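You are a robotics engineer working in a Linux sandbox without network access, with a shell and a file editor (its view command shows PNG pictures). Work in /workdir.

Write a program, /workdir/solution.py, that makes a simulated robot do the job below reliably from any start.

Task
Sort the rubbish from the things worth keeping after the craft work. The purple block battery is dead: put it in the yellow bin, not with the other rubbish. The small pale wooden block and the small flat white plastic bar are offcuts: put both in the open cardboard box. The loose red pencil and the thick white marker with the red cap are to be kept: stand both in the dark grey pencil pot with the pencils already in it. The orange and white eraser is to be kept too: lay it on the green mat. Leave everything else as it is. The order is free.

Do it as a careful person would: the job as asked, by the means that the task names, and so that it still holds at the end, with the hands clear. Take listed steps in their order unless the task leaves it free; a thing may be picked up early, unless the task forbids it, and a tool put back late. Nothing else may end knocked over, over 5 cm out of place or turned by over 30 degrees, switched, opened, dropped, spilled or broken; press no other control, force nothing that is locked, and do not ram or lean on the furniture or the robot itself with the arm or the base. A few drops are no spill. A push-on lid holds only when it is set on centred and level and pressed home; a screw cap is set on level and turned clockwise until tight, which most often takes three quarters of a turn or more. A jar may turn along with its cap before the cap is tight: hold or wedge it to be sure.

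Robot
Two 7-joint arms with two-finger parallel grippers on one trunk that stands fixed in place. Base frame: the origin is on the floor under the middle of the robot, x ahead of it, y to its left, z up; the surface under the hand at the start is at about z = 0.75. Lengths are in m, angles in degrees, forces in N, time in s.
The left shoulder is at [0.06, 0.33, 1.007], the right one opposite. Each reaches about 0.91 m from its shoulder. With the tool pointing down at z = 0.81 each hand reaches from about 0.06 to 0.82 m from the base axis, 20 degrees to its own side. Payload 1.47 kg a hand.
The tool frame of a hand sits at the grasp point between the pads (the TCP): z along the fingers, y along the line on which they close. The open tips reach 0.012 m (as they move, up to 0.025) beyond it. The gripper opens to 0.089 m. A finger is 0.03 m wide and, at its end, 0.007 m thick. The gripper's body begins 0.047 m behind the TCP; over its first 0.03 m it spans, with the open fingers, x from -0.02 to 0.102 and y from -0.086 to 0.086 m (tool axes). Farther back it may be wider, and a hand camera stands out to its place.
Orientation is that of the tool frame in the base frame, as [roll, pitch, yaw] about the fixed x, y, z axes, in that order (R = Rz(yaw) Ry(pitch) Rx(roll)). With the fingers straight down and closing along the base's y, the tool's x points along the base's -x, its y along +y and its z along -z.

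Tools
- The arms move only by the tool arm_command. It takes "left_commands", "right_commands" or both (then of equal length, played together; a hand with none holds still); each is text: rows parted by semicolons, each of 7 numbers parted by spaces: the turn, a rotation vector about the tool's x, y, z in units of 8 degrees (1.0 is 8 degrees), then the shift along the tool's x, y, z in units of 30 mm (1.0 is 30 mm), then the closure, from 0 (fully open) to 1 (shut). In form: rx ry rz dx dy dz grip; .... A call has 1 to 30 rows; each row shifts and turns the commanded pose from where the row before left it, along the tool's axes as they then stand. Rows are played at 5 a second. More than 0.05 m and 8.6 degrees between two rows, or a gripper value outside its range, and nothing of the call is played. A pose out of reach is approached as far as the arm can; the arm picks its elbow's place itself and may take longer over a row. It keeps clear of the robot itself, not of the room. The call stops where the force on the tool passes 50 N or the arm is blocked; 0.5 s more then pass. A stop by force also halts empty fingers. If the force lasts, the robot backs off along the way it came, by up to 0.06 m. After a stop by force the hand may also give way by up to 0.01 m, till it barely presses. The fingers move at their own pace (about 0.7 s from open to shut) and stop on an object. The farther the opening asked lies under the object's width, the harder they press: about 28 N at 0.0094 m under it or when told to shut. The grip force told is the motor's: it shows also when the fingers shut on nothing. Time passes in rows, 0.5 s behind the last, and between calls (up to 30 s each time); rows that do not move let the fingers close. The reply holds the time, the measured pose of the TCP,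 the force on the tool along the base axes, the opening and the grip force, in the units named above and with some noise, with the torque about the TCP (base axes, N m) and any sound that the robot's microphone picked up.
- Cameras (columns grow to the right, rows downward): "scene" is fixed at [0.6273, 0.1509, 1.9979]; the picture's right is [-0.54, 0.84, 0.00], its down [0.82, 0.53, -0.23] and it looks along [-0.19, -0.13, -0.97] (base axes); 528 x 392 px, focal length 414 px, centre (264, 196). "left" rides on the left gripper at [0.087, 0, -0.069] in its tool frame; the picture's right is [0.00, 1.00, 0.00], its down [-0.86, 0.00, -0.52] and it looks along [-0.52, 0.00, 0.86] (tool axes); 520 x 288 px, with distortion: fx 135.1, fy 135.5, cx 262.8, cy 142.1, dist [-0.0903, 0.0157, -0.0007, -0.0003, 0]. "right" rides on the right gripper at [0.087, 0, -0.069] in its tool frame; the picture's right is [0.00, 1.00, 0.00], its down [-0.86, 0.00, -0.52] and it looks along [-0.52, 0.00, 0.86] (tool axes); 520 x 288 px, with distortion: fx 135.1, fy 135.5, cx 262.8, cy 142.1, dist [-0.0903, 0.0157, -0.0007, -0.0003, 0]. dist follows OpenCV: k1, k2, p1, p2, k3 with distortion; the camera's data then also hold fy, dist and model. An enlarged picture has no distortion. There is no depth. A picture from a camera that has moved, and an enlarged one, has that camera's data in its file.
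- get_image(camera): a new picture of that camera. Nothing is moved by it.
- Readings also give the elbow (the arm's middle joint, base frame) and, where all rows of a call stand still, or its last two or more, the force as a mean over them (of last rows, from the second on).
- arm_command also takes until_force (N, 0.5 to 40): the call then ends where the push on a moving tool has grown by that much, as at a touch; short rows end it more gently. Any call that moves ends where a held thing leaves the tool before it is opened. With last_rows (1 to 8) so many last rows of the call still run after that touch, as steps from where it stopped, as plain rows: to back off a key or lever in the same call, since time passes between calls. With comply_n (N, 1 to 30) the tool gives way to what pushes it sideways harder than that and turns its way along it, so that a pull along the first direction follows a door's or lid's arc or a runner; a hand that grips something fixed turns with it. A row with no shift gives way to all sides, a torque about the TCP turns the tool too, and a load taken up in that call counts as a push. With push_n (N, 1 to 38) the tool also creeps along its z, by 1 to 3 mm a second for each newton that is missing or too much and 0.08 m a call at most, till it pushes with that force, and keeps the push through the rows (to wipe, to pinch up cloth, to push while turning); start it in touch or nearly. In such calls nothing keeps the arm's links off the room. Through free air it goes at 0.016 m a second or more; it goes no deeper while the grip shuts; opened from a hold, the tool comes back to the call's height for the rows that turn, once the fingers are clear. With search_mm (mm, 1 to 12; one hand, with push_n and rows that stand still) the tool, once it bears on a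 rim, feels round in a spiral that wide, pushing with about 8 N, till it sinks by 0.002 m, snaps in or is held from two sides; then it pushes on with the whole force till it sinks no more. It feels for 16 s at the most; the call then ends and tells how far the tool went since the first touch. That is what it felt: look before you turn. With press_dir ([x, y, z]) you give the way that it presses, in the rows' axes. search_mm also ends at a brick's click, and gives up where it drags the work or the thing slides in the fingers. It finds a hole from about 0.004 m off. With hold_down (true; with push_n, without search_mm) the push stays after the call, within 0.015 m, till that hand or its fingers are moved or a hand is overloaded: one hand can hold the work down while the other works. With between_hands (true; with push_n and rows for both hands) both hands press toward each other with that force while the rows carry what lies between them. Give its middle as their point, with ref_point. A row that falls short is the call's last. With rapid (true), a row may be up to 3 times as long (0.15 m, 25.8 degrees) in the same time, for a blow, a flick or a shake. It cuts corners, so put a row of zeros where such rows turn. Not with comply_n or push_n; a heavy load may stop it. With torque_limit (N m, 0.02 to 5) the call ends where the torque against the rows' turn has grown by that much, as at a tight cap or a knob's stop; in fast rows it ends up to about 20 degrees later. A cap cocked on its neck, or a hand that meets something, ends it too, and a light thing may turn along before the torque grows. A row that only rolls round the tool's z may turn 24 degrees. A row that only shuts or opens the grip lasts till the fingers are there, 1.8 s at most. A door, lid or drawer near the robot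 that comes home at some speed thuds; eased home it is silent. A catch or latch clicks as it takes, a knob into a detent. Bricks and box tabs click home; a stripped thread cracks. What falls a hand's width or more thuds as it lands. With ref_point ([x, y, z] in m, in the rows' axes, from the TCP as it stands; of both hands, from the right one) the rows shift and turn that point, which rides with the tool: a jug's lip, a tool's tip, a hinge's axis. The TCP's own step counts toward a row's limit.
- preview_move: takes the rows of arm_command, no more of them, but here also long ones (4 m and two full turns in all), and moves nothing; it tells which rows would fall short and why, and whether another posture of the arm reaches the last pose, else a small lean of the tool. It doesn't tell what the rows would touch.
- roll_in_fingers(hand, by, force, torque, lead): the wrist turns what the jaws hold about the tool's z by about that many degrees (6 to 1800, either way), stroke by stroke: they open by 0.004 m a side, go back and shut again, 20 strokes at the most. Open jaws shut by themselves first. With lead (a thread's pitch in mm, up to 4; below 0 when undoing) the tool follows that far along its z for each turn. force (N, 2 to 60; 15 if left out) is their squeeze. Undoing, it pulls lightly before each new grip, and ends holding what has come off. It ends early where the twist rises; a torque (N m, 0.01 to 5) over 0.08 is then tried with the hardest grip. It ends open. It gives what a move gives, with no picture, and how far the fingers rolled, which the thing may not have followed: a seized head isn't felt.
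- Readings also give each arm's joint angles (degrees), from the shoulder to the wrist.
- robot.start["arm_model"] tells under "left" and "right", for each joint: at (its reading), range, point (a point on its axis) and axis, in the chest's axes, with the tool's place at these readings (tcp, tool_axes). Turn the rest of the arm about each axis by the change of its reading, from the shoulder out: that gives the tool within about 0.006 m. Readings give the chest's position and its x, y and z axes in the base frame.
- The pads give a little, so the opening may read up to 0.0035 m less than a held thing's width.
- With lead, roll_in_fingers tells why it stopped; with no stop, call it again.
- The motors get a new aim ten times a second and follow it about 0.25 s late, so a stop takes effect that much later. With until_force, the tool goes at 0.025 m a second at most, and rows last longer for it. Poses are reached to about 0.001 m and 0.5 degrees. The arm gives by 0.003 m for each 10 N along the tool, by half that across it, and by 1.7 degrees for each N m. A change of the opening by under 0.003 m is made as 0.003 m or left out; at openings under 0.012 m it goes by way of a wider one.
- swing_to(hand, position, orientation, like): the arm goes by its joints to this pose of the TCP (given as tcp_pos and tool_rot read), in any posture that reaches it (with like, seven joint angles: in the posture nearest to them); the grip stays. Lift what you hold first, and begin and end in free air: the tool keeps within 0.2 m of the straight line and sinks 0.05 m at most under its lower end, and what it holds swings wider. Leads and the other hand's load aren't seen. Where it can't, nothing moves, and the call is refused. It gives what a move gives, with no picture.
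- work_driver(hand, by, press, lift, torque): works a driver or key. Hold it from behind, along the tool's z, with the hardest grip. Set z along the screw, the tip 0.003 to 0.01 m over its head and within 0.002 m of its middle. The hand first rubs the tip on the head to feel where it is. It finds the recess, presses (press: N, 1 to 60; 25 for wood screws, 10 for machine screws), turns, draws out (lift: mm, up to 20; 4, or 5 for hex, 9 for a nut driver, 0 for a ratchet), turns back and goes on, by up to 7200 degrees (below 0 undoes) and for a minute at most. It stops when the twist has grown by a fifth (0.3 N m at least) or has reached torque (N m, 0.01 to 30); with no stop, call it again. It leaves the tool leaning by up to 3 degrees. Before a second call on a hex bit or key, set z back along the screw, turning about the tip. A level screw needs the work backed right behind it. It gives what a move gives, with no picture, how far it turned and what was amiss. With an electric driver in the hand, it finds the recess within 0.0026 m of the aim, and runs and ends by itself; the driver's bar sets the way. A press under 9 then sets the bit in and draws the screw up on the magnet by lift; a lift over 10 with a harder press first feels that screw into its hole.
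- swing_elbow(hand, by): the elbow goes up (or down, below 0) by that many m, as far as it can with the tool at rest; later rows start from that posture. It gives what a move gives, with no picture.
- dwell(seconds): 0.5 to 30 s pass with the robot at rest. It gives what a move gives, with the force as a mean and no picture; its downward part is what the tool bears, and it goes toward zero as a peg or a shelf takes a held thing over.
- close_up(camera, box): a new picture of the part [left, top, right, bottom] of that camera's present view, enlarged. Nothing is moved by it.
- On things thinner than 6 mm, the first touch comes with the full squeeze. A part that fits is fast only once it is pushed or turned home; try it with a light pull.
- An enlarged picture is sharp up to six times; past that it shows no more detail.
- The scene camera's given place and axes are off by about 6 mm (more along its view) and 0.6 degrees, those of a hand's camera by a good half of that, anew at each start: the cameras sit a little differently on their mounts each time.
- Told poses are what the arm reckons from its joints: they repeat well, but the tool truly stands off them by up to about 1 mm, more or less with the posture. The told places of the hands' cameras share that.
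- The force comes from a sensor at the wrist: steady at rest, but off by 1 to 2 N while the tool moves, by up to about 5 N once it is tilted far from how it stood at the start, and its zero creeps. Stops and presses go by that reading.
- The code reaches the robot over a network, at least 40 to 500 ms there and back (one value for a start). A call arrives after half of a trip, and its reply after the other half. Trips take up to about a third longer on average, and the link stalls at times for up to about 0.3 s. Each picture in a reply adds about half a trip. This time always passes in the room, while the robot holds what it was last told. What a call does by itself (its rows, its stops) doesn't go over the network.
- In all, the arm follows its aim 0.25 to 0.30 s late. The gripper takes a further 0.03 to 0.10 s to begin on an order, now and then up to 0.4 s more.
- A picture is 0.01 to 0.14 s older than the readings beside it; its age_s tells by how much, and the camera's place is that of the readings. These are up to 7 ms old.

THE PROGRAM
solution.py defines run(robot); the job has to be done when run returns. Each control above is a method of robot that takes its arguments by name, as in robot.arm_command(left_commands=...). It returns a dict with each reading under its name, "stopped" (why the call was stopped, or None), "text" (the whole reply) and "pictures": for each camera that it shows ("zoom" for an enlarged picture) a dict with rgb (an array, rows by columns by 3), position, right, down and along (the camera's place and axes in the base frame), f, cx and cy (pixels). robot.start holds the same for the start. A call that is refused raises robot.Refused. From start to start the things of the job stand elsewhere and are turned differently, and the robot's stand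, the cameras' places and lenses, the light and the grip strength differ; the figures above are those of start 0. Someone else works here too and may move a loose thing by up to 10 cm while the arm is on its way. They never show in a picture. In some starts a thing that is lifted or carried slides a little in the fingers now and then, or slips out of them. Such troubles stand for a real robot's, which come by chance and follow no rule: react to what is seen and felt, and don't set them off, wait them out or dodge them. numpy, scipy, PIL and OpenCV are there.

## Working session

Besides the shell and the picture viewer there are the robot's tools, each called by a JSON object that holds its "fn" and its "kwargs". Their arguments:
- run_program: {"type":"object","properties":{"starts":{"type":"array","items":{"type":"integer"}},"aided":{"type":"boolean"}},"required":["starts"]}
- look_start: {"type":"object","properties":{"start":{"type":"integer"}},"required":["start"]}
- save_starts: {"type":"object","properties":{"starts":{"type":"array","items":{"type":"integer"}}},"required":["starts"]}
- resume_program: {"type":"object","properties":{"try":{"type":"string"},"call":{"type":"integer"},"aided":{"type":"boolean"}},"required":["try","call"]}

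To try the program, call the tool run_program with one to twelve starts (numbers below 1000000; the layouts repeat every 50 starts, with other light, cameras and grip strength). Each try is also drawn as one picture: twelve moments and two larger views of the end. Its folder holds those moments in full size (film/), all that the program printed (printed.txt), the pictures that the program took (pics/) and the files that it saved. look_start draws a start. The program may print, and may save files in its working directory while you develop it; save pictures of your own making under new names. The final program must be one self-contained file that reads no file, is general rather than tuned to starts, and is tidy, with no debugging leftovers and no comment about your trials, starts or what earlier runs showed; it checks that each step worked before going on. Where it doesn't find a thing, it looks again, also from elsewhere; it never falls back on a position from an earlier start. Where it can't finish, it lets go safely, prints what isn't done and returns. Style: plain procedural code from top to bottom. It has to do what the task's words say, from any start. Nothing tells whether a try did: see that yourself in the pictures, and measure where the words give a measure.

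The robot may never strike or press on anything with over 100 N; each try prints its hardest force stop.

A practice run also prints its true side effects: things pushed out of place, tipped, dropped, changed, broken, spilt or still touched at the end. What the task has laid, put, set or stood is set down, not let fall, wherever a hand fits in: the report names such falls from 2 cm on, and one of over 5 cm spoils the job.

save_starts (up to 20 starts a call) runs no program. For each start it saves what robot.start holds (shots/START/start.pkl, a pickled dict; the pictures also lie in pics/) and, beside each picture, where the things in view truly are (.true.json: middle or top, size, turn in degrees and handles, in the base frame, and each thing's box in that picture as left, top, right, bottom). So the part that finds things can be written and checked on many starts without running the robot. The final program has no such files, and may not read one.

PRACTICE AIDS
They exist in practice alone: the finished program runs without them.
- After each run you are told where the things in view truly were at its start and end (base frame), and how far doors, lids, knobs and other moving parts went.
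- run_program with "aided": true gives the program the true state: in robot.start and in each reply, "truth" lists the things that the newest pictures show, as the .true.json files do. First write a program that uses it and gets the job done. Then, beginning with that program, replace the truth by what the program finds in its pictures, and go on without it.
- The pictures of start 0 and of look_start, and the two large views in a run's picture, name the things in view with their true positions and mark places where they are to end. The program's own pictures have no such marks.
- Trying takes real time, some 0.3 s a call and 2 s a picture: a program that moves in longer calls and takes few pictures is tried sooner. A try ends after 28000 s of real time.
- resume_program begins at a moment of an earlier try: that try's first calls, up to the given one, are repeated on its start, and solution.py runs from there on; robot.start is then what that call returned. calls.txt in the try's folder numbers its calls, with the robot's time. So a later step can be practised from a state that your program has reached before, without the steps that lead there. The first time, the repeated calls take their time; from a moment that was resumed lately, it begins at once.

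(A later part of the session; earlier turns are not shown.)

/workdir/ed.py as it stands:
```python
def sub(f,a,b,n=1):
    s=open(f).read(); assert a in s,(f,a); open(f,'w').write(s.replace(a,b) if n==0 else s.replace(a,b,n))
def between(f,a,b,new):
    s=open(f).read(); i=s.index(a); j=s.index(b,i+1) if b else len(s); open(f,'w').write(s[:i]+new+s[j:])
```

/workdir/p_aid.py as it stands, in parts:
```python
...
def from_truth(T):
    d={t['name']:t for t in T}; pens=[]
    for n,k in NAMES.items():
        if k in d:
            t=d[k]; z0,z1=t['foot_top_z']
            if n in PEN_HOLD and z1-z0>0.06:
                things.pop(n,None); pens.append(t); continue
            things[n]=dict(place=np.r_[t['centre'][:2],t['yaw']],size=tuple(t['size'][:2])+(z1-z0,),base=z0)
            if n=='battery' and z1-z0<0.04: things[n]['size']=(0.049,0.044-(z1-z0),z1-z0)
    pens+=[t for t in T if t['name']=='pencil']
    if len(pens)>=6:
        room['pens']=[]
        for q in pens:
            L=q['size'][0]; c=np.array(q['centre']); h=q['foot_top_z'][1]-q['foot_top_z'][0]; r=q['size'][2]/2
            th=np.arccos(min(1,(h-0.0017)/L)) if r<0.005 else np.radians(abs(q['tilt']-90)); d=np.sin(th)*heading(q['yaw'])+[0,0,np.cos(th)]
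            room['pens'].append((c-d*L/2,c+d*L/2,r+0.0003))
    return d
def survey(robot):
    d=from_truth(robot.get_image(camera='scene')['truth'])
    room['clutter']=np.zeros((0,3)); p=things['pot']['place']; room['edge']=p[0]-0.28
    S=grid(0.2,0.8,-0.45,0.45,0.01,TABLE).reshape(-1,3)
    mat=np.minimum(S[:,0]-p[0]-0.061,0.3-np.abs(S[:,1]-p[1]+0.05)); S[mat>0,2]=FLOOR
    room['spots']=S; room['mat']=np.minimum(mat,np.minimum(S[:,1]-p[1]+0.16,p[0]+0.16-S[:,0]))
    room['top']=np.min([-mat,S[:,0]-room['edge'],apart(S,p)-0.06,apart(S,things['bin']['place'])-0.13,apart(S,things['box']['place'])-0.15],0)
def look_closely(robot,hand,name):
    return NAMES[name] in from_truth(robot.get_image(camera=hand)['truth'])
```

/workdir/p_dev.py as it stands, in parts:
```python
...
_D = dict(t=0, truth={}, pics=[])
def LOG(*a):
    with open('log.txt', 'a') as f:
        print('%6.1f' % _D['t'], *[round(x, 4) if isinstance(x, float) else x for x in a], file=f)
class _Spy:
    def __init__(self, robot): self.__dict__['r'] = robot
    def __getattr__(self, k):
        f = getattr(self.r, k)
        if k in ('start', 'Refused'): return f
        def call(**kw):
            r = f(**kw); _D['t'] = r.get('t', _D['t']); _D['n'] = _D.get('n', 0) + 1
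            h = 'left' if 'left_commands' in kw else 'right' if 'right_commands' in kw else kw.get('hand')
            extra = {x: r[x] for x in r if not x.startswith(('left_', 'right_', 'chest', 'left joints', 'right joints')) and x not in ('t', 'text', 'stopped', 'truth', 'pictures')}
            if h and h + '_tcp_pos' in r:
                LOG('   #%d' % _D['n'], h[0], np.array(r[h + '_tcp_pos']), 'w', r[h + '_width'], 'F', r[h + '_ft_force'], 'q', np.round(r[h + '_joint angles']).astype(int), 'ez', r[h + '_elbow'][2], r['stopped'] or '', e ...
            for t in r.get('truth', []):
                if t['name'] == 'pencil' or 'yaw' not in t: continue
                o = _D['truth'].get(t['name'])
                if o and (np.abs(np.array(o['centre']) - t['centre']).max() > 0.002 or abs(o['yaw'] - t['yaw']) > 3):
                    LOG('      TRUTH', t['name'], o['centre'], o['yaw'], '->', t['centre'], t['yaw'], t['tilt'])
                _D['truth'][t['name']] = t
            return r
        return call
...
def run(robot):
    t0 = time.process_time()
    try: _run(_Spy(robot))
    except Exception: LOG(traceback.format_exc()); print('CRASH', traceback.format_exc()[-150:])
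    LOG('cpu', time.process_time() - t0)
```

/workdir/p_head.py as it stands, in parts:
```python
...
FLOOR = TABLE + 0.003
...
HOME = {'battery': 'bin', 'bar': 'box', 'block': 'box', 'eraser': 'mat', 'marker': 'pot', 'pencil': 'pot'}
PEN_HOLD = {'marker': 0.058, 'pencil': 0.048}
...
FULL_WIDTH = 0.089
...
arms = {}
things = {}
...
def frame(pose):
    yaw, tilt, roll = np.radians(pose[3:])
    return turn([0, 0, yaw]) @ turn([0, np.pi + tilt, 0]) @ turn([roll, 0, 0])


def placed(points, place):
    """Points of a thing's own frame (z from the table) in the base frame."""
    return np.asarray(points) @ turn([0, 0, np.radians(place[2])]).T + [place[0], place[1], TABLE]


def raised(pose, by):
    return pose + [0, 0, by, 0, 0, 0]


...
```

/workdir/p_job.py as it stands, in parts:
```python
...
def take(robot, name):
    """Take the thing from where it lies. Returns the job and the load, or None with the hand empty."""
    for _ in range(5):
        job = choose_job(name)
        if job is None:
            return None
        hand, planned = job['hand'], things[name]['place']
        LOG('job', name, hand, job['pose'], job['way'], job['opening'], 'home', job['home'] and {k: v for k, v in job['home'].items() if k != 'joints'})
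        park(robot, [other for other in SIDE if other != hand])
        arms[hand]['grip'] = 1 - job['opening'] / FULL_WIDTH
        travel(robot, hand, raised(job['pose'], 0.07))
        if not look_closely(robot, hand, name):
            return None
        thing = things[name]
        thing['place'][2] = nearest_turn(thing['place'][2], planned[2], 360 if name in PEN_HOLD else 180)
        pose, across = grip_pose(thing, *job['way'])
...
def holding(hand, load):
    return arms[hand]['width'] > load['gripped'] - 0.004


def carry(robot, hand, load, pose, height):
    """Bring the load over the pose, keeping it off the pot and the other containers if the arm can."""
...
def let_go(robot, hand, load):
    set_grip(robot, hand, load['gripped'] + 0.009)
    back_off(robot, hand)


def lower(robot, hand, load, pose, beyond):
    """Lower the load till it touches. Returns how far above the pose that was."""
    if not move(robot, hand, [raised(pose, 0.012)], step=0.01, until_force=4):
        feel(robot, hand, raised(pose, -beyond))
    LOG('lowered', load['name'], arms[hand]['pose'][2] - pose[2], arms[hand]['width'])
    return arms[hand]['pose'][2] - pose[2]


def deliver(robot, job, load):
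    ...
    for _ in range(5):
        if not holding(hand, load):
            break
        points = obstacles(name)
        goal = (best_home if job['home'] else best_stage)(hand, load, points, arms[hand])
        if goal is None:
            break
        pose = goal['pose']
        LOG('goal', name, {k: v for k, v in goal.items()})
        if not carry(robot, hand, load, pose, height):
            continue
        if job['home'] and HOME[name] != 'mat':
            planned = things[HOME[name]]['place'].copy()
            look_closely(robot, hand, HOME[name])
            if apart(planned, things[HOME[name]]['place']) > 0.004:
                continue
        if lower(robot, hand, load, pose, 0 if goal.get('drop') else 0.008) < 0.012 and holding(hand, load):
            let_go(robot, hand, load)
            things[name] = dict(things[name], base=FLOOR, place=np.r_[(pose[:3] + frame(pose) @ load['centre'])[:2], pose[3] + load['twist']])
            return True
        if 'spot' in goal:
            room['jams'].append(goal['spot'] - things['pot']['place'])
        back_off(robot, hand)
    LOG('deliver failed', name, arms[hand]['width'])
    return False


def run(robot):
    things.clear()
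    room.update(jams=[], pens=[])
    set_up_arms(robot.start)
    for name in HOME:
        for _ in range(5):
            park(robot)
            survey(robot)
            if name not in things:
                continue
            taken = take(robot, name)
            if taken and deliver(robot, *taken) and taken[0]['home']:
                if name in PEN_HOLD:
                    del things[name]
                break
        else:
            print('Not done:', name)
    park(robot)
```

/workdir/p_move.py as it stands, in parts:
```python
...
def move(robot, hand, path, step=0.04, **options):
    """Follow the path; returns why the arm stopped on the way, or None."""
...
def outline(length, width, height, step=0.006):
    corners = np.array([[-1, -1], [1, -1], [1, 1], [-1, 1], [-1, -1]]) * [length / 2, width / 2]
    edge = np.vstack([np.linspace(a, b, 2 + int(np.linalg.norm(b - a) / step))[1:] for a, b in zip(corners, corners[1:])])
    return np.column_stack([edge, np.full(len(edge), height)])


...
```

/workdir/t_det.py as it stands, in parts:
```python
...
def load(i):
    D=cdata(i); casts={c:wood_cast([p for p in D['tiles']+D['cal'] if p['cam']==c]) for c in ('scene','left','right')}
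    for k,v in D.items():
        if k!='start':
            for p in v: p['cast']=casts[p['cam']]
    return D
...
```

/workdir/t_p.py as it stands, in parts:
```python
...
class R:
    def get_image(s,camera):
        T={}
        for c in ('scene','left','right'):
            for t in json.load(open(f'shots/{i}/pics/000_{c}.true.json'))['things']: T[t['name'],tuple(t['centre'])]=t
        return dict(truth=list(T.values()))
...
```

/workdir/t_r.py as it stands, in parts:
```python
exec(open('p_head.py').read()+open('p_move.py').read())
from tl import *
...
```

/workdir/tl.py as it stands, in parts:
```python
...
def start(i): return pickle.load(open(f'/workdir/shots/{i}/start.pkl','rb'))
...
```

{"fn": "run_program", "kwargs": {"starts": [0,1,2,3], "aided": true}}

```text
start 0: the program ran to its end; ended at 657 s after 256 calls; force stops 0; side effects: marker on the floor; marker was dropped, not set down; picture: runs/010_start0/film.png
truly, at the start (base frame, m): block battery middle [0.459, 0.0, 0.774], turned 153.0 degrees; used battery bin middle [0.366, -0.356, 0.812], turned -122.0 degrees; beech block middle [0.3, -0.09, 0.754], turned 48.0 degrees; open cardboard box middle [0.412, 0.487, 0.82], turned -88.0 degrees; acrylic bar middle [0.65, 0.25, 0.755], turned -90.0 degrees; eraser middle [0.392, -0.019, 0.756], turned -90.0 degrees; craft mat middle [0.816, 0.05, 0.751], turned -90.0 degrees; blunt pencil middle [0.38, 0.158, 0.753], turned 147.0 degrees; pencil pot middle [0.53, 0.1, 0.797], turned -90.0 degrees; marker pen middle [0.517, -0.114, 0.759], turned 123.0 degrees; pencil middle [0.518, 0.117, 0.831], turned 153.0 degrees; pencil middle [0.517, 0.097, 0.82], turned -132.0 degrees; pencil middle [0.526, 0.082, 0.828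], turned -76.0 degrees; pencil middle [0.535, 0.115, 0.825], turned 107.0 degrees; pencil middle [0.545, 0.088, 0.83], turned -13.0 degrees; pencil middle [0.55, 0.102, 0.83], turned 38.0 degrees
truly, at the end (base frame, m): block battery middle [0.459, 0.0, 0.774], turned 153.0 degrees; used battery bin middle [0.366, -0.356, 0.812], turned -122.0 degrees; beech block middle [0.3, -0.09, 0.754], turned 48.0 degrees; open cardboard box middle [0.412, 0.487, 0.82], turned -88.0 degrees; acrylic bar middle [0.383, 0.486, 0.758], turned 2.0 degrees; eraser middle [0.392, -0.019, 0.756], turned -90.0 degrees; craft mat middle [0.816, 0.05, 0.751], turned -90.0 degrees; blunt pencil middle [0.38, 0.158, 0.753], turned 147.0 degrees; pencil pot middle [0.53, 0.1, 0.797], turned -90.0 degrees; marker pen middle [0.087, -0.74, 0.008], turned 116.0 degrees
truly, parts that move: shavings drawer slides from 0 (shut) to 48 (open) mm: -0 at the start, -0 to -0 on the way, -0 at the end; glue gun trigger slides from 0 (shut) to 10 (open) mm: -0 at the start, -0 to -0 on the way, -0 at the end; tester button slides from 0 (shut) to 2 (open) mm: -0 at the start, -0 to -0 on the way, -0 at the end
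Not done: battery
Not done: block
Not done: eraser
solution.py:196: RuntimeWarning: invalid value encountered in sqrt
  return np.sqrt(0.055 ** 2 - (width / 2 - 0.0085) ** 2) - 0.0294
Not done: marker
Not done: pencil

start 1: the program ran to its end; ended at 704 s after 257 calls; force stops 0; side effects: none; picture: runs/010_start1/film.png
truly, at the start (base frame, m): block battery middle [0.236, 0.021, 0.774], turned -33.0 degrees; used battery bin middle [0.332, -0.42, 0.812], turned -147.0 degrees; beech block middle [0.254, -0.161, 0.754], turned -166.0 degrees; open cardboard box middle [0.318, 0.535, 0.82], turned -109.0 degrees; acrylic bar middle [0.6, 0.25, 0.755], turned -90.0 degrees; eraser middle [0.379, 0.041, 0.756], turned -29.0 degrees; craft mat middle [0.766, 0.05, 0.751], turned -90.0 degrees; blunt pencil middle [0.33, 0.255, 0.753], turned 132.0 degrees; pencil pot middle [0.48, 0.1, 0.797], turned -90.0 degrees; marker pen middle [0.499, -0.106, 0.759], turned 65.0 degrees; pencil middle [0.476, 0.082, 0.828], turned -76.0 degrees; pencil middle [0.495, 0.088, 0.83], turned -13.0 degrees; pencil middle [0.468, 0.117, 0.831], turned 153.0 degrees; pencil middle [0.5, 0.102, 0.83], turned 38.0 degrees; pencil middle [0.467, 0.097, 0.82], turned -132.0 degrees; pencil middle [0.485, 0.115, 0.825], turned 107.0 degrees
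truly, at the end (base frame, m): block battery middle [0.236, 0.021, 0.774], turned -33.0 degrees; used battery bin middle [0.332, -0.42, 0.812], turned -147.0 degrees; beech block middle [0.298, 0.542, 0.765], turned 180.0 degrees; open cardboard box middle [0.318, 0.535, 0.82], turned -109.0 degrees; eraser middle [0.379, 0.041, 0.756], turned -29.0 degrees; craft mat middle [0.766, 0.05, 0.751], turned -90.0 degrees; blunt pencil middle [0.33, 0.255, 0.753], turned 132.0 degrees; pencil pot middle [0.48, 0.1, 0.797], turned -90.0 degrees; marker pen middle [0.31, -0.081, 0.759], turned 15.0 degrees
truly, parts that move: glue gun trigger slides from 0 (shut) to 10 (open) mm: -0 at the start, -0 to -0 on the way, -0 at the end; shavings drawer slides from 0 (shut) to 48 (open) mm: -0 at the start, -0 to -0 on the way, -0 at the end; tester button slides from 0 (shut) to 2 (open) mm: -0 at the start, -0 to -0 on the way, -0 at the end
Not done: battery
Not done: eraser
solution.py:196: RuntimeWarning: invalid value encountered in sqrt
  return np.sqrt(0.055 ** 2 - (width / 2 - 0.0085) ** 2) - 0.0294
Not done: marker
Not done: pencil

start 2: the program ran to its end; ended at 671 s after 215 calls; force stops 0; side effects: none; picture: runs/010_start2/film.png
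truly, at the start (base frame, m): block battery middle [0.458, -0.097, 0.774], turned 95.0 degrees; used battery bin middle [0.328, -0.382, 0.812], turned -175.0 degrees; beech block middle [0.403, -0.192, 0.754], turned -133.0 degrees; open cardboard box middle [0.385, 0.469, 0.82], turned -174.0 degrees; acrylic bar middle [0.65, 0.25, 0.755], turned -90.0 degrees; eraser middle [0.289, -0.05, 0.756], turned -113.0 degrees; craft mat middle [0.816, 0.05, 0.751], turned -90.0 degrees; blunt pencil middle [0.336, 0.097, 0.753], turned 133.0 degrees; pencil pot middle [0.53, 0.1, 0.797], turned -90.0 degrees; marker pen middle [0.51, -0.16, 0.759], turned 22.0 degrees; pencil middle [0.518, 0.117, 0.831], turned 153.0 degrees; pencil middle [0.526, 0.082, 0.828], turned -76.0 degrees; pencil middle [0.535, 0.115, 0.825], turned 107.0 degrees; pencil middle [0.545, 0.088, 0.83], turned -13.0 degrees; pencil middle [0.55, 0.102, 0.83], turned 38.0 degrees
truly, at the end (base frame, m): block battery middle [0.349, -0.38, 0.778], turned 95.0 degrees; used battery bin middle [0.328, -0.382, 0.813], turned -175.0 degrees; beech block middle [0.388, 0.449, 0.765], turned -114.0 degrees; open cardboard box middle [0.385, 0.469, 0.82], turned -174.0 degrees; eraser middle [0.64, 0.3, 0.759], turned 0.0 degrees; craft mat middle [0.816, 0.05, 0.751], turned -90.0 degrees; blunt pencil middle [0.469, 0.241, 0.753], turned -150.0 degrees; pencil pot middle [0.53, 0.1, 0.797], turned -90.0 degrees; marker pen middle [0.382, -0.06, 0.759], turned 90.0 degrees
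truly, parts that move: shavings drawer slides from 0 (shut) to 48 (open) mm: -0 at the start, -0 to -0 on the way, -0 at the end; glue gun trigger slides from 0 (shut) to 10 (open) mm: -0 at the start, -0 to -0 on the way, -0 at the end
solution.py:196: RuntimeWarning: invalid value encountered in sqrt
  return np.sqrt(0.055 ** 2 - (width / 2 - 0.0085) ** 2) - 0.0294
Not done: marker
Not done: pencil

start 3: the program ran to its end; ended at 386 s after 159 calls; force stops 0; side effects: none; picture: runs/010_start3/film.png
truly, at the start (base frame, m): block battery middle [0.385, 0.035, 0.774], turned 95.0 degrees; used battery bin middle [0.387, -0.424, 0.812], turned -159.0 degrees; beech block middle [0.485, 0.152, 0.754], turned 13.0 degrees; open cardboard box middle [0.396, 0.387, 0.82], turned 175.0 degrees; acrylic bar middle [0.65, 0.2, 0.755], turned -90.0 degrees; eraser middle [0.438, -0.169, 0.756], turned 56.0 degrees; craft mat middle [0.816, 0.0, 0.751], turned -90.0 degrees; blunt pencil middle [0.364, -0.025, 0.753], turned -174.0 degrees; pencil pot middle [0.53, 0.05, 0.797], turned -90.0 degrees; marker pen middle [0.549, -0.185, 0.759], turned -65.0 degrees; pencil middle [0.518, 0.067, 0.831], turned 153.0 degrees; pencil middle [0.535, 0.065, 0.825], turned 107.0 degrees; pencil middle [0.517, 0.047, 0.82], turned -132.0 degrees; pencil middle [0.526, 0.032, 0.828], turned -76.0 degrees; pencil middle [0.55, 0.052, 0.83], turned 38.0 degrees; pencil middle [0.545, 0.038, 0.83], turned -13.0 degrees
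truly, at the end (base frame, m): block battery middle [0.385, 0.035, 0.774], turned 95.0 degrees; used battery bin middle [0.387, -0.424, 0.812], turned -159.0 degrees; beech block middle [0.485, 0.152, 0.754], turned 13.0 degrees; open cardboard box middle [0.396, 0.387, 0.82], turned 175.0 degrees; acrylic bar middle [0.393, 0.356, 0.758], turned 85.0 degrees; eraser middle [0.64, -0.06, 0.759], turned 45.0 degrees; craft mat middle [0.816, 0.0, 0.751], turned -90.0 degrees; blunt pencil middle [0.364, -0.025, 0.753], turned -174.0 degrees; pencil pot middle [0.53, 0.05, 0.797], turned -90.0 degrees; marker pen middle [0.509, 0.056, 0.821], turned 74.0 degrees; pencil middle [0.519, 0.067, 0.831], turned 152.0 degrees; pencil middle [0.527, 0.032, 0.828], turned -77.0 degrees; pencil middle [0.545, 0.038, 0.83], turned -10.0 degrees; pencil middle [0.55, 0.052, 0.83], turned 38.0 degrees; pencil middle [0.517, 0.047, 0.821], turned -132.0 degrees; pencil middle [0.536, 0.066, 0.825], turned 105.0 degrees
truly, parts that move: glue gun trigger slides from 0 (shut) to 10 (open) mm: -0 at the start, -0 to -0 on the way, -0 at the end; spare switch button slides from 0 (shut) to 2 (open) mm: -0 at the start, -0 to -0 on the way, -0 at the end
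Not done: battery
Not done: block
CRASH e=FLOOR, place=np.r_[(pose[:3] + frame(pose) @ load['centre'])[:2], pose[3] + load['twist']])
                        ~~~~~~^^^^^^
KeyError: 'marker'
```

```bash
cd /workdir && cat > lg.sh <<'E'
#!/bin/bash
# lg.sh run start [pattern]
grep -v '   #' runs/*$1_start$2/log.txt | sed -E 's/np.float64|array//g; s/ +/ /g; s/\x27//g' | cut -c1-${3:-170}
E
chmod +x lg.sh; ./lg.sh 010 0 110 | awk '{k=$2 $3; c[k]++; if(c[k]<=3)print}'; grep -A22 'job marker' runs/010_start0/log.txt | cut -c1-170 | head -60
```

```text
 12.5 job battery right [ 0.459 0. 0.8054 -117. 0. 0. ] (1, 0, 0, (0.0)) 0.048 home {pose: ([ 0.3766, -0.339 ,
 34.7 job battery right [ 0.459 -0. 0.8054 -297. 0. 0. ] (3, 0, 0, (0.0)) 0.048 home {pose: ([ 0.3766, -0.339 
 56.9 job battery right [ 0.459 -0. 0.8054 -297. 0. 0. ] (3, 0, 0, (0.0)) 0.048 home {pose: ([ 0.3766, -0.339 
 124.8 job bar left [ 0.65 0.25 0.7796 90. 0. 0. ] (2, 0, 0, (0.0)) 0.038 home {pose: ([ 0.382 , 0.486 , 0.779
 131.3 TRUTH blunt pencil [0.38, 0.158, 0.753] 147.0 -> [0.71, 0.73, 0.753] -88.0 0
 133.0 TRUTH blunt pencil [0.71, 0.73, 0.753] -88.0 -> [0.38, 0.158, 0.753] 147.0 0
 143.7 grip bar dz -0.001 width 0.016
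 145.5 TRUTH acrylic bar [0.651, 0.25, 0.756] -89.0 -> [0.651, 0.25, 0.785] -89.0 1
 145.5 goal bar {pose: ([ 0.3821, 0.486 , 0.7786, 182. , 0. , 0. ]), worth: (0.016000520400239086), drop: (0.0
 155.8 TRUTH acrylic bar [0.651, 0.25, 0.785] -89.0 -> [0.382, 0.485, 0.956] 2.0 0
 164.7 TRUTH acrylic bar [0.382, 0.485, 0.956] 2.0 -> [0.382, 0.486, 0.766] 2.0 0
 166.0 lowered bar 0.0033 0.016
 174.5 job block left [ 0.2894 -0.1018 0.7796 48. 15. 0. ] (0, 15, 0, (-0.008)) 0.04 home {pose: ([ 0.4079, 0.
 214.7 job block left [ 0.2894 -0.1018 0.7796 48. 15. 0. ] (0, 15, 0, (-0.008)) 0.04 home {pose: ([ 0.4079, 0.
 253.2 job block left [ 0.2894 -0.1018 0.7796 48. 15. 0. ] (0, 15, 0, (-0.008)) 0.04 home {pose: ([ 0.4079, 0.
 363.1 job eraser left [ 0.392 -0.019 0.7765 90. 0. 0. ] (2, 0, 0, (0.0)) 0.044 home {pose: ([ 0.64 , 0.3 , 0.
 379.8 job eraser left [ 0.392 -0.019 0.7765 90. 0. 0. ] (2, 0, 0, (0.0)) 0.044 home {pose: ([ 0.64 , 0.3 , 0.
 400.4 job eraser left [ 0.392 -0.019 0.7765 90. 0. 0. ] (2, 0, 0, (0.0)) 0.044 home {pose: ([ 0.64 , 0.3 , 0.
 461.6 job marker right [ 0.517 -0.114 0.7766 -237. 0. 0. ] (0, 0, 0, (0.0)) 0.042 home None
 478.4 TRUTH marker pen [0.517, -0.114, 0.759] 123.0 -> [0.519, -0.113, 0.759] 123.0 2
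 478.4 grip marker dz -0.0005 width 0.0168
 480.3 TRUTH marker pen [0.519, -0.113, 0.759] 123.0 -> [0.519, -0.113, 0.789] 123.0 2
 480.3 goal marker {pose: ([ 0.5804, -0.3407, 0.7761, -240. , -0.1 , 0. ]), worth: (0.015421407339126671), han
 485.9 TRUTH marker pen [0.519, -0.113, 0.789] 123.0 -> [0.581, -0.339, 0.962] 120.0 2
 493.8 lowered marker 0.0313 0.0163
 497.5 goal marker {pose: ([ 0.5804, -0.3407, 0.7761, -240. , -0.1 , 0. ]), worth: (0.015421407339126671), han
 508.0 lowered marker 0.0311 0.0168
 511.7 goal marker {pose: ([ 0.5804, -0.3407, 0.7761, -240. , -0.1 , 0. ]), worth: (0.015421407339126671), han
 522.6 lowered marker 0.0308 0.0163
 555.2 deliver failed marker 0.0163
 560.3 job marker right [ 0.081 -0.739 1.0506 -267. 0. 0. ] (0, 0, 0, (0.0)) 0.042 home None
 562.8 job pencil left [ 0.38 0.158 0.7764 147. 0. 0. ] (0, 0, 0, (0.0)) 0.03 home None
 585.0 job pencil left [ 0.38 0.158 0.7764 147. 0. 0. ] (0, 0, 0, (0.0)) 0.03 home None
 604.2 job pencil left [ 0.38 0.158 0.7764 147. 0. 0. ] (0, 0, 0, (0.0)) 0.03 home None
 656.7 cpu 161.9864
 461.6 job marker right [   0.517    -0.114     0.7766 -237.        0.        0.    ] (0, 0, 0, np.float64(0.0)) 0.042 home None
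 465.9    #173 r [ 0.4531 -0.5655  1.0248] w 0.0483 F [-0.4, -0.4, 0.3] q [-33  -4   2 112   0  72  41] ez 1.3029  
 467.8    #174 r [ 0.5168 -0.1139  0.9996] w 0.0483 F [-0.4, -0.2, 0.4] q [ 19   6   7 105  -1  70  83] ez 1.2929  
 469.7    #175 r [ 0.5167 -0.1141  0.8466] w 0.0424 F [-0.5, -0.1, 0.4] q [ 25  16   0 118   0  46  82] ez 1.275  
 471.2    #177 r [ 0.5176 -0.1137  0.8374] w 0.0424 F [-0.5, 0.0, 0.1] q [ 25  17   0 119   0  45  82] ez 1.273  
 474.2    #178 r [ 0.5168 -0.1141  0.7874] w 0.0424 F [-0.4, -0.1, 0.7] q [ 26  22   0 120   0  38  83] ez 1.259  
 475.9    #179 r [ 0.5186 -0.1141  0.7739] w 0.0424 F [-0.3, 0.0, 0.6] q [ 25  24   0 120   0  36  82] ez 1.253 stopped in row 5 (right hand): the force on the tool chang
 477.1    #180 r [ 0.5184 -0.1141  0.7762] w 0.0424 F [-0.4, 0.1, 0.1] q [ 25  24   0 120   0  36  82] ez 1.2542  
 478.4    #181 r [ 0.5184 -0.1141  0.7761] w 0.0168 F [-0.3, 0.1, 0.1] q [ 25  24   0 120   0  36  82] ez 1.2541  
 478.4       TRUTH marker pen [0.517, -0.114, 0.759] 123.0 -> [0.519, -0.113, 0.759] 123.0 2
 478.4 grip marker dz -0.0005 width 0.0168
 480.3    #182 r [ 0.5184 -0.114   0.8064] w 0.0168 F [-0.3, 0.0, -0.1] q [ 25  20   0 120   0  40  82] ez 1.264  
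 480.3       TRUTH marker pen [0.519, -0.113, 0.759] 123.0 -> [0.519, -0.113, 0.789] 123.0 2
 480.3 goal marker {'pose': array([   0.5804,   -0.3407,    0.7761, -240.    ,   -0.1   ,    0.    ]), 'worth': np.float64(0.015421407339126671), 'hand': 'right', 'joints
 485.9    #183 r [ 0.5801 -0.3411  0.9791] w 0.0168 F [0.0, -0.1, 0.0] q [  9  10 -11 104   2  67  57] ez 1.2881  
 485.9       TRUTH marker pen [0.519, -0.113, 0.789] 123.0 -> [0.581, -0.339, 0.962] 120.0 2
 493.8    #184 r [ 0.5805 -0.3402  0.8074] w 0.0163 F [-0.6, 0.1, 1.2] q [  8  22 -10 116   6  42  55] ez 1.2581 stopped in row 19 (right hand): the force on the tool cha
 493.8       TRUTH marker pen [0.581, -0.339, 0.962] 120.0 -> [0.581, -0.339, 0.79] 120.0 2
 493.8 lowered marker 0.0313 0.0163
 495.6    #185 r [ 0.5802 -0.3406  0.8373] w 0.0163 F [0.0, -0.3, 0.0] q [  8  19 -10 115   4  46  56] ez 1.267  
 495.6       TRUTH marker pen [0.581, -0.339, 0.79] 120.0 -> [0.581, -0.339, 0.82] 120.0 2
 497.5    #186 r [ 0.5809 -0.3412  0.9805] w 0.0163 F [-0.2, -0.2, -0.1] q [  9  10 -11 103   2  68  57] ez 1.2871  
 497.5       TRUTH marker pen [0.581, -0.339, 0.82] 120.0 -> [0.581, -0.34, 0.964] 120.0 2
--
 560.3 job marker right [   0.081    -0.739     1.0506 -267.        0.        0.    ] (0, 0, 0, np.float64(0.0)) 0.042 home None
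 562.8    #207 r [ 0.081  -0.739   1.1205] w 0.0424 F [-0.3, 0.0, 0.3] q [-83 -12  -3 105  -1  88   1] ez 1.304  {'heard': 'thud, thud'}
 562.8       TRUTH marker pen [0.081, -0.739, 1.033] 93.0 -> [0.086, -0.74, 0.014] 116.0 31
 562.8       TRUTH marker pen [0.086, -0.74, 0.014] 116.0 -> [0.086, -0.74, 0.017] 116.0 30
 562.8       TRUTH marker pen [0.086, -0.74, 0.017] 116.0 -> [0.087, -0.74, 0.008] 116.0 36
 562.8 job pencil left [  0.38     0.158    0.7764 147.       0.       0.    ] (0, 0, 0, np.float64(0.0)) 0.03 home None
 572.1    #213 l [0.3969 0.52   1.0249] w 0.044 F [0.0, 0.5, 0.4] q [-30 -18   0 126   0  72  -3] ez 1.302  
 574.1    #214 l [0.3795 0.1573 1.    ] w 0.044 F [0.1, 0.2, 0.3] q [ 28 -22   1 133   0  69  -5] ez 1.2991  
 576.0    #215 l [0.3807 0.1586 0.8461] w 0.0301 F [0.0, 0.3, 0.6] q [ 27  -9   1 148   0  40  -5] ez 1.305  
 578.1    #217 l [0.3803 0.159  1.0003] w 0.0301 F [-0.2, 0.4, 0.3] q [ 26 -22   2 133   1  69  -5] ez 1.298  
 580.8    #218 l [0.3968 0.52   1.0245] w 0.0301 F [0.2, 0.0, 0.6] q [-29 -18   0 125   0  72  -2] ez 1.3022  
 583.0    #219 l [0.0798 0.7393 1.0503] w 0.0301 F [0.0, 0.1, 0.4] q [-84 -14  -3 117  -1  76   0] ez 1.3041  
 585.0    #220 l [0.0797 0.7409 1.0504] w 0.0301 F [0.2, 0.3, 0.6] q [-84 -13  -3 117  -1  76   0] ez 1.3039  
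 585.0 job pencil left [  0.38     0.158    0.7764 147.       0.       0.    ] (0, 0, 0, np.float64(0.0)) 0.03 home None
 590.1    #222 l [0.3962 0.5218 1.0251] w 0.0301 F [0.0, 0.2, 0.2] q [-30 -18   0 126   0  72  -3] ez 1.302  
 592.9    #223 l [0.3804 0.1583 1.0003] w 0.0301 F [0.1, 0.3, 0.0] q [ 28 -22   0 133   0  69  -5] ez 1.2988  
 594.7    #224 l [0.3802 0.1589 0.8458] w 0.0301 F [-0.1, 0.3, 0.3] q [ 27  -9   1 149   0  40  -5] ez 1.305  
 596.8    #226 l [0.3797 0.1584 1.    ] w 0.0301 F [-0.1, -0.1, 0.2] q [ 27 -22   1 133   0  69  -5] ez 1.2979  
 599.5    #227 l [0.397  0.5203 1.0251] w 0.0301 F [0.1, 0.3, -0.1] q [-30 -18   1 125   0  73  -2] ez 1.3021  
 602.2    #228 l [0.0808 0.7394 1.0499] w 0.0301 F [0.1, 0.4, 0.3] q [-84 -14  -2 117  -1  76   0] ez 1.3041  
 604.2    #229 l [0.0795 0.7411 1.05  ] w 0.0301 F [-0.1, 0.0, 0.2] q [-84 -13  -2 117  -1  76   0] ez 1.304  
 604.2 job pencil left [  0.38     0.158    0.7764 147.       0.       0.    ] (0, 0, 0, np.float64(0.0)) 0.03 home None
 609.8    #231 l [0.3969 0.521  1.0259] w 0.0301 F [0.4, 0.4, 0.5] q [-30 -18   1 125   0  72  -3] ez 1.3022  
```

```bash
cd /workdir && python3 - <<'E'
from ed import *
between('p_aid.py','def look_closely',None,'''def look_closely(robot,hand,name):
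    from_truth(robot.get_image(camera='scene')['truth'])
    p=placed(outline(0.16,0.16,things[name]['size'][2]) if name not in ('box','bin') else outline(0.3,0.3,0.14),things[name]['place'])
    pic=shoot(robot,hand,p)
    if pic: from_truth(pic['truth']); SAVE('look',name,pic)
    return True
def shoot(robot, camera, points):
    lens = robot.start['pictures'][camera]
    axes, eye = np.column_stack([lens['right'], lens['down'], lens['along']]), lens['position']
    if camera != 'scene':
        spin = arms[camera]['axes'] @ Rotation.from_euler('xyz', robot.start[camera + '_tool_rot'], degrees=True).as_matrix().T
        axes, eye = spin @ axes, arms[camera]['pose'][:3] + spin @ (eye - robot.start[camera + '_tcp_pos'])
    rays = (points - eye) @ axes
    rays = np.clip(rays[:, :2] / np.maximum(rays[:, 2:], 1e-3), -1.8, 1.8)
    squared = (rays ** 2).sum(1, keepdims=True)
    k1, k2 = lens.get('dist', [0, 0])[:2]
    pixels = rays * (1 + k1 * squared + k2 * squared ** 2) * lens['f'] + [lens['cx'], lens['cy']]
    size = lens['rgb'].shape[1::-1]
    low, high = np.clip(pixels.min(0), 0, size), np.clip(pixels.max(0), 0, size)
    if (high - low).min() < 12:
        return None
    r = robot.close_up(camera=camera, box=[int(value) for value in (*low, *high)])
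    return dict(r['pictures']['zoom'], cam=camera, truth=r['truth'], pose=arms[camera]['pose'] if camera != 'scene' else None)
''')
sub('p_aid.py',"d={t['name']:t for t in T}; pens=[]","d={t['name']:t for t in T if t['name']!='blunt pencil' or t['centre'][1]<0.55}; pens=[]")
sub('p_aid.py',"np.min([-mat,","np.min([-mat,0.32-np.abs(S[:,1]-p[1]),")
sub('p_aid.py',"            if n in PEN_HOLD and z1-z0>0.06:","            if z0>0.80: continue\n            if n in PEN_HOLD and z1-z0>0.06:")
sub('p_dev.py',"or 'yaw' not in t: continue","or 'yaw' not in t or (t['name'] == 'blunt pencil' and t['centre'][1] > 0.55 and t['centre'][0] > 0.6): continue")
sub('p_dev.py',"class _Spy:","def SAVE(kind, name, pic, **kw):\n    _D['pics'].append(dict(kind=kind, name=name, pic=pic, t=_D['t'], T=dict(_D['truth']), **kw))\nclass _Spy:")
sub('p_dev.py',"    LOG('cpu'","    pickle.dump(_D['pics'], open('pics.pkl', 'wb'))\n    LOG('cpu'")
sub('p_dev.py',"LOG('      TRUTH', t['name'], o['centre'], o['yaw'], '->', t['centre'], t['yaw'], t['tilt'])","""near = min(np.linalg.norm(np.array(t['centre']) - a['pose'][:3]) for a in arms.values()) if h is None else np.linalg.norm(np.array(t['centre']) - r[h + '_tcp_pos'])
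                    LOG('   # truth' if near < 0.075 else 'MOVED', t['name'], o['centre'], o['yaw'], '->', t['centre'], t['yaw'], t['tilt'], 'hand %.2f' % near)""")
sub('p_move.py',"np.sqrt(0.055 ** 2 - (width / 2 - 0.0085) ** 2)","np.sqrt(0.055 ** 2 - (min(width, FULL_WIDTH) / 2 - 0.0085) ** 2)")
sub('p_job.py',"things[name] = dict(things[name], base=FLOOR,","things[name] = dict(size=load['size'], base=FLOOR,")
sub('p_job.py',"LOG('job', name, hand, job['pose'], job['way'], job['opening'], 'home', job['home'] and {k: v for k, v in job['home'].items() if k != 'joints'})","LOG('job', name, hand, job['pose'], job['way'][:3], job['opening'], 'home' if job['home'] else 'relay')")
sub('p_job.py',"LOG('goal', name, {k: v for k, v in goal.items()})","LOG('goal', name, pose, *['%s %.4f' % (k, goal[k]) for k in ('worth', 'drop', 'clear', 'spare') if k in goal])")
sub('p_job.py',"""        if not carry(robot""","""        if name in PEN_HOLD and job['home']:
            move(robot, hand, [raised(arms[hand]['pose'], max(0, 0.9 - arms[hand]['pose'][2]))])
            SAVE('held0', name, shoot(robot, hand, arms[hand]['pose'][:3] + (load['centre'] + outline(0.19, 0.05, 0) @ frame([0, 0, 0, 0, load['tilt'], 0])) @ arms[hand]['axes'].T), load=load)
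        if not carry(robot""")
sub('p_job.py',"""            look_closely(robot, hand, HOME[name])
""","""            look_closely(robot, hand, HOME[name])
            if name in PEN_HOLD:
                SAVE('held1', name, shoot(robot, hand, arms[hand]['pose'][:3] + (load['centre'] + outline(0.19, 0.05, 0) @ frame([0, 0, 0, 0, load['tilt'], 0])) @ arms[hand]['axes'].T), load=load)
""")
sub('p_job.py',"""    LOG('deliver failed', name, arms[hand]['width'])
""","""    LOG('deliver failed', name, arms[hand]['width'])
    if holding(hand, load):
        carry(robot, hand, load, job['pose'], 0.98)
        lower(robot, hand, load, job['pose'], 0.008)
    let_go(robot, hand, load)
""")
sub('p_job.py',"                    del things[name]","                    things.pop(name, None)")
E
cat p_head.py p_aid.py p_move.py p_job.py p_dev.py > solution.py; python3 - <<'E'
import sys; sys.path.insert(0,'/workdir')
from tl import *
for i in range(40):
    for c in ('scene','left','right'):
        for t in json.load(open(f'/workdir/shots/{i}/pics/000_{c}.true.json'))['things']:
            if t['name']=='blunt pencil' and t['centre'][1]>0.5: print(i,c,t)
E
```

```text
(no output)
```

{"fn": "run_program", "kwargs": {"starts": [0,1,2,3,4,5], "aided": true}}

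```text
start 0: the program ran to its end; ended at 431 s after 174 calls; force stops 0; side effects: none; picture: runs/011_start0/film.png
truly, at the start (base frame, m): block battery middle [0.459, 0.0, 0.774], turned 153.0 degrees; used battery bin middle [0.366, -0.356, 0.812], turned -122.0 degrees; beech block middle [0.3, -0.09, 0.754], turned 48.0 degrees; open cardboard box middle [0.412, 0.487, 0.82], turned -88.0 degrees; acrylic bar middle [0.65, 0.25, 0.755], turned -90.0 degrees; eraser middle [0.392, -0.019, 0.756], turned -90.0 degrees; craft mat middle [0.816, 0.05, 0.751], turned -90.0 degrees; blunt pencil middle [0.38, 0.158, 0.753], turned 147.0 degrees; pencil pot middle [0.53, 0.1, 0.797], turned -90.0 degrees; marker pen middle [0.517, -0.114, 0.759], turned 123.0 degrees; pencil middle [0.518, 0.117, 0.831], turned 153.0 degrees; pencil middle [0.517, 0.097, 0.82], turned -132.0 degrees; pencil middle [0.526, 0.082, 0.828], turned -76.0 degrees; pencil middle [0.535, 0.115, 0.825], turned 107.0 degrees; pencil middle [0.545, 0.088, 0.83], turned -13.0 degrees; pencil middle [0.55, 0.102, 0.83], turned 38.0 degrees
truly, at the end (base frame, m): block battery middle [0.376, -0.338, 0.778], turned 148.0 degrees; used battery bin middle [0.366, -0.356, 0.812], turned -122.0 degrees; beech block middle [0.392, 0.486, 0.765], turned -178.0 degrees; open cardboard box middle [0.412, 0.487, 0.82], turned -88.0 degrees; acrylic bar middle [0.382, 0.486, 0.758], turned 2.0 degrees; eraser middle [0.642, 0.3, 0.759], turned 0.0 degrees; craft mat middle [0.816, 0.05, 0.751], turned -90.0 degrees; blunt pencil middle [0.551, 0.115, 0.823], turned -177.0 degrees; pencil pot middle [0.53, 0.1, 0.797], turned -90.0 degrees; marker pen middle [0.509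, 0.108, 0.822], turned 18.0 degrees
truly, parts that move: glue gun trigger slides from 0 (shut) to 10 (open) mm: -0 at the start, -0 to -0 on the way, -0 at the end; shavings drawer slides from 0 (shut) to 48 (open) mm: -0 at the start, -0 to -0 on the way, -0 at the end; tester button slides from 0 (shut) to 2 (open) mm: -0 at the start, -0 to -0 on the way, -0 at the end

start 1: the program ran to its end; ended at 717 s after 264 calls; force stops 0; side effects: none; picture: runs/011_start1/film.png
truly, at the start (base frame, m): block battery middle [0.236, 0.021, 0.774], turned -33.0 degrees; used battery bin middle [0.332, -0.42, 0.812], turned -147.0 degrees; beech block middle [0.254, -0.161, 0.754], turned -166.0 degrees; open cardboard box middle [0.318, 0.535, 0.82], turned -109.0 degrees; acrylic bar middle [0.6, 0.25, 0.755], turned -90.0 degrees; eraser middle [0.379, 0.041, 0.756], turned -29.0 degrees; craft mat middle [0.766, 0.05, 0.751], turned -90.0 degrees; blunt pencil middle [0.33, 0.255, 0.753], turned 132.0 degrees; pencil pot middle [0.48, 0.1, 0.797], turned -90.0 degrees; marker pen middle [0.499, -0.106, 0.759], turned 65.0 degrees; pencil middle [0.476, 0.082, 0.828], turned -76.0 degrees; pencil middle [0.495, 0.088, 0.83], turned -13.0 degrees; pencil middle [0.468, 0.117, 0.831], turned 153.0 degrees; pencil middle [0.5, 0.102, 0.83], turned 38.0 degrees; pencil middle [0.467, 0.097, 0.82], turned -132.0 degrees; pencil middle [0.485, 0.115, 0.825], turned 107.0 degrees
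truly, at the end (base frame, m): block battery middle [0.35, -0.408, 0.778], turned -57.0 degrees; used battery bin middle [0.332, -0.42, 0.812], turned -147.0 degrees; beech block middle [0.299, 0.543, 0.765], turned 180.0 degrees; open cardboard box middle [0.318, 0.535, 0.82], turned -109.0 degrees; acrylic bar middle [0.29, 0.545, 0.758], turned -19.0 degrees; eraser middle [0.59, 0.299, 0.759], turned 0.0 degrees; craft mat middle [0.766, 0.05, 0.751], turned -90.0 degrees; blunt pencil middle [0.499, 0.115, 0.823], turned -144.0 degrees; pencil pot middle [0.48, 0.099, 0.797], turned -89.0 degrees; marker pen middle [0.458, 0.106, 0.821], turned -140.0 degrees
truly, parts that move: glue gun trigger slides from 0 (shut) to 10 (open) mm: -0 at the start, -0 to -0 on the way, -0 at the end; shavings drawer slides from 0 (shut) to 48 (open) mm: -0 at the start, -0 to -0 on the way, -0 at the end; tester button slides from 0 (shut) to 2 (open) mm: -0 at the start, -0 to -0 on the way, -0 at the end

start 2: the program ran to its end; ended at 484 s after 208 calls; force stops 0; side effects: none; picture: runs/011_start2/film.png
truly, at the start (base frame, m): block battery middle [0.458, -0.097, 0.774], turned 95.0 degrees; used battery bin middle [0.328, -0.382, 0.812], turned -175.0 degrees; beech block middle [0.403, -0.192, 0.754], turned -133.0 degrees; open cardboard box middle [0.385, 0.469, 0.82], turned -174.0 degrees; acrylic bar middle [0.65, 0.25, 0.755], turned -90.0 degrees; eraser middle [0.289, -0.05, 0.756], turned -113.0 degrees; craft mat middle [0.816, 0.05, 0.751], turned -90.0 degrees; blunt pencil middle [0.336, 0.097, 0.753], turned 133.0 degrees; pencil pot middle [0.53, 0.1, 0.797], turned -90.0 degrees; marker pen middle [0.51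, -0.16, 0.759], turned 22.0 degrees; pencil middle [0.518, 0.117, 0.831], turned 153.0 degrees; pencil middle [0.526, 0.082, 0.828], turned -76.0 degrees; pencil middle [0.535, 0.115, 0.825], turned 107.0 degrees; pencil middle [0.545, 0.088, 0.83], turned -13.0 degrees; pencil middle [0.55, 0.102, 0.83], turned 38.0 degrees
truly, at the end (base frame, m): block battery middle [0.348, -0.38, 0.778], turned 95.0 degrees; used battery bin middle [0.328, -0.382, 0.813], turned -175.0 degrees; beech block middle [0.381, 0.509, 0.76], turned 96.0 degrees; open cardboard box middle [0.385, 0.469, 0.82], turned -174.0 degrees; acrylic bar middle [0.387, 0.44, 0.758], turned 96.0 degrees; eraser middle [0.64, 0.301, 0.759], turned 0.0 degrees; craft mat middle [0.816, 0.05, 0.751], turned -90.0 degrees; blunt pencil middle [0.502, 0.112, 0.823], turned -118.0 degrees; pencil pot middle [0.528, 0.104, 0.797], turned -87.0 degrees; marker pen middle [0.53, 0.105, 0.822], turned -33.0 degrees
truly, parts that move: shavings drawer slides from 0 (shut) to 48 (open) mm: -0 at the start, -0 to -0 on the way, -0 at the end

start 3: the program ran to its end; ended at 345 s after 151 calls; force stops 0; side effects: none; picture: runs/011_start3/film.png
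truly, at the start (base frame, m): block battery middle [0.385, 0.035, 0.774], turned 95.0 degrees; used battery bin middle [0.387, -0.424, 0.812], turned -159.0 degrees; beech block middle [0.485, 0.152, 0.754], turned 13.0 degrees; open cardboard box middle [0.396, 0.387, 0.82], turned 175.0 degrees; acrylic bar middle [0.65, 0.2, 0.755], turned -90.0 degrees; eraser middle [0.438, -0.169, 0.756], turned 56.0 degrees; craft mat middle [0.816, 0.0, 0.751], turned -90.0 degrees; blunt pencil middle [0.364, -0.025, 0.753], turned -174.0 degrees; pencil pot middle [0.53, 0.05, 0.797], turned -90.0 degrees; marker pen middle [0.549, -0.185, 0.759], turned -65.0 degrees; pencil middle [0.518, 0.067, 0.831], turned 153.0 degrees; pencil middle [0.535, 0.065, 0.825], turned 107.0 degrees; pencil middle [0.517, 0.047, 0.82], turned -132.0 degrees; pencil middle [0.526, 0.032, 0.828], turned -76.0 degrees; pencil middle [0.55, 0.052, 0.83], turned 38.0 degrees; pencil middle [0.545, 0.038, 0.83], turned -13.0 degrees
truly, at the end (base frame, m): block battery middle [0.405, -0.417, 0.778], turned 111.0 degrees; used battery bin middle [0.387, -0.424, 0.812], turned -159.0 degrees; beech block middle [0.399, 0.426, 0.76], turned -95.0 degrees; open cardboard box middle [0.396, 0.387, 0.82], turned 175.0 degrees; acrylic bar middle [0.393, 0.357, 0.758], turned 85.0 degrees; eraser middle [0.641, -0.06, 0.759], turned 45.0 degrees; craft mat middle [0.816, 0.0, 0.751], turned -90.0 degrees; blunt pencil middle [0.55, 0.067, 0.823], turned -117.0 degrees; pencil pot middle [0.53, 0.05, 0.797], turned -90.0 degrees; marker pen middle [0.509, 0.057, 0.821], turned 76.0 degrees
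truly, parts that move: glue gun trigger slides from 0 (shut) to 10 (open) mm: -0 at the start, -0 to -0 on the way, -0 at the end; shavings drawer slides from 0 (shut) to 48 (open) mm: -0 at the start, -0 to -0 on the way, -0 at the end; spare switch button slides from 0 (shut) to 2 (open) mm: -0 at the start, -0 to -0 on the way, -0 at the end

start 4: the program ran to its end; ended at 532 s after 195 calls; force stops 1, the hardest at 50 N; side effects: none; picture: runs/011_start4/film.png
truly, at the start (base frame, m): block battery middle [0.439, -0.033, 0.774], turned 163.0 degrees; used battery bin middle [0.402, -0.416, 0.812], turned -26.0 degrees; beech block middle [0.545, -0.168, 0.754], turned 80.0 degrees; open cardboard box middle [0.407, 0.303, 0.82], turned 6.0 degrees; acrylic bar middle [0.7, 0.2, 0.755], turned -90.0 degrees; eraser middle [0.357, -0.184, 0.756], turned -129.0 degrees; craft mat middle [0.866, 0.0, 0.751], turned -90.0 degrees; blunt pencil middle [0.359, 0.113, 0.753], turned -37.0 degrees; pencil pot middle [0.58, 0.05, 0.797], turned -90.0 degrees; marker pen middle [0.59, -0.15, 0.759], turned -90.0 degrees; pencil middle [0.568, 0.067, 0.831], turned 153.0 degrees; pencil middle [0.567, 0.047, 0.82], turned -132.0 degrees; pencil middle [0.576, 0.032, 0.828], turned -76.0 degrees; pencil middle [0.585, 0.065, 0.825], turned 107.0 degrees; pencil middle [0.595, 0.038, 0.83], turned -13.0 degrees; pencil middle [0.6, 0.052, 0.83], turned 38.0 degrees
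truly, at the end (base frame, m): block battery middle [0.42, -0.425, 0.778], turned 64.0 degrees; used battery bin middle [0.402, -0.416, 0.813], turned -26.0 degrees; beech block middle [0.408, 0.311, 0.765], turned 135.0 degrees; open cardboard box middle [0.407, 0.303, 0.82], turned 6.0 degrees; acrylic bar middle [0.405, 0.332, 0.758], turned -84.0 degrees; eraser middle [0.69, 0.25, 0.759], turned 0.0 degrees; craft mat middle [0.866, 0.0, 0.751], turned -90.0 degrees; blunt pencil middle [0.6, 0.065, 0.823], turned 152.0 degrees; pencil pot middle [0.58, 0.05, 0.797], turned -90.0 degrees; marker pen middle [0.559, 0.057, 0.821], turned 76.0 degrees
truly, parts that move: glue gun trigger slides from 0 (shut) to 10 (open) mm: -0 at the start, -0 to -0 on the way, -0 at the end; shavings drawer slides from 0 (shut) to 48 (open) mm: -0 at the start, -0 to -0 on the way, -0 at the end; spare switch button slides from 0 (shut) to 2 (open) mm: -0 at the start, -0 to -0 on the way, -0 at the end

start 5: the program ran to its end; ended at 575 s after 247 calls; force stops 0; side effects: acrylic bar was dropped, not set down; acrylic bar was let fall 11 cm into its place; picture: runs/011_start5/film.png
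truly, at the start (base frame, m): block battery middle [0.31, -0.045, 0.774], turned -114.0 degrees; used battery bin middle [0.364, -0.331, 0.812], turned 55.0 degrees; beech block middle [0.379, -0.052, 0.754], turned 177.0 degrees; open cardboard box middle [0.372, 0.376, 0.82], turned -79.0 degrees; acrylic bar middle [0.65, 0.25, 0.755], turned -90.0 degrees; eraser middle [0.371, -0.132, 0.756], turned 86.0 degrees; craft mat middle [0.816, 0.05, 0.751], turned -90.0 degrees; blunt pencil middle [0.315, 0.159, 0.753], turned -9.0 degrees; pencil pot middle [0.53, 0.1, 0.797], turned -90.0 degrees; marker pen middle [0.512, -0.059, 0.759], turned 84.0 degrees; pencil middle [0.518, 0.117, 0.831], turned 153.0 degrees; pencil middle [0.517, 0.097, 0.82], turned -132.0 degrees; pencil middle [0.526, 0.082, 0.828], turned -76.0 degrees; pencil middle [0.535, 0.115, 0.825], turned 107.0 degrees; pencil middle [0.545, 0.088, 0.83], turned -13.0 degrees; pencil middle [0.55, 0.102, 0.83], turned 38.0 degrees
truly, at the end (base frame, m): block battery middle [0.375, -0.314, 0.778], turned -125.0 degrees; used battery bin middle [0.364, -0.331, 0.813], turned 55.0 degrees; beech block middle [0.353, 0.372, 0.765], turned -169.0 degrees; open cardboard box middle [0.372, 0.376, 0.82], turned -79.0 degrees; acrylic bar middle [0.343, 0.37, 0.758], turned 11.0 degrees; eraser middle [0.64, 0.3, 0.759], turned 0.0 degrees; craft mat middle [0.816, 0.05, 0.751], turned -90.0 degrees; blunt pencil middle [0.507, 0.101, 0.823], turned -123.0 degrees; pencil pot middle [0.532, 0.099, 0.797], turned -90.0 degrees; marker pen middle [0.537, 0.08, 0.822], turned 30.0 degrees
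truly, parts that move: glue gun trigger slides from 0 (shut) to 10 (open) mm: -0 at the start, -0 to -0 on the way, -0 at the end; shavings drawer slides from 0 (shut) to 48 (open) mm: -0 at the start, -0 to -0 on the way, -0 at the end
```

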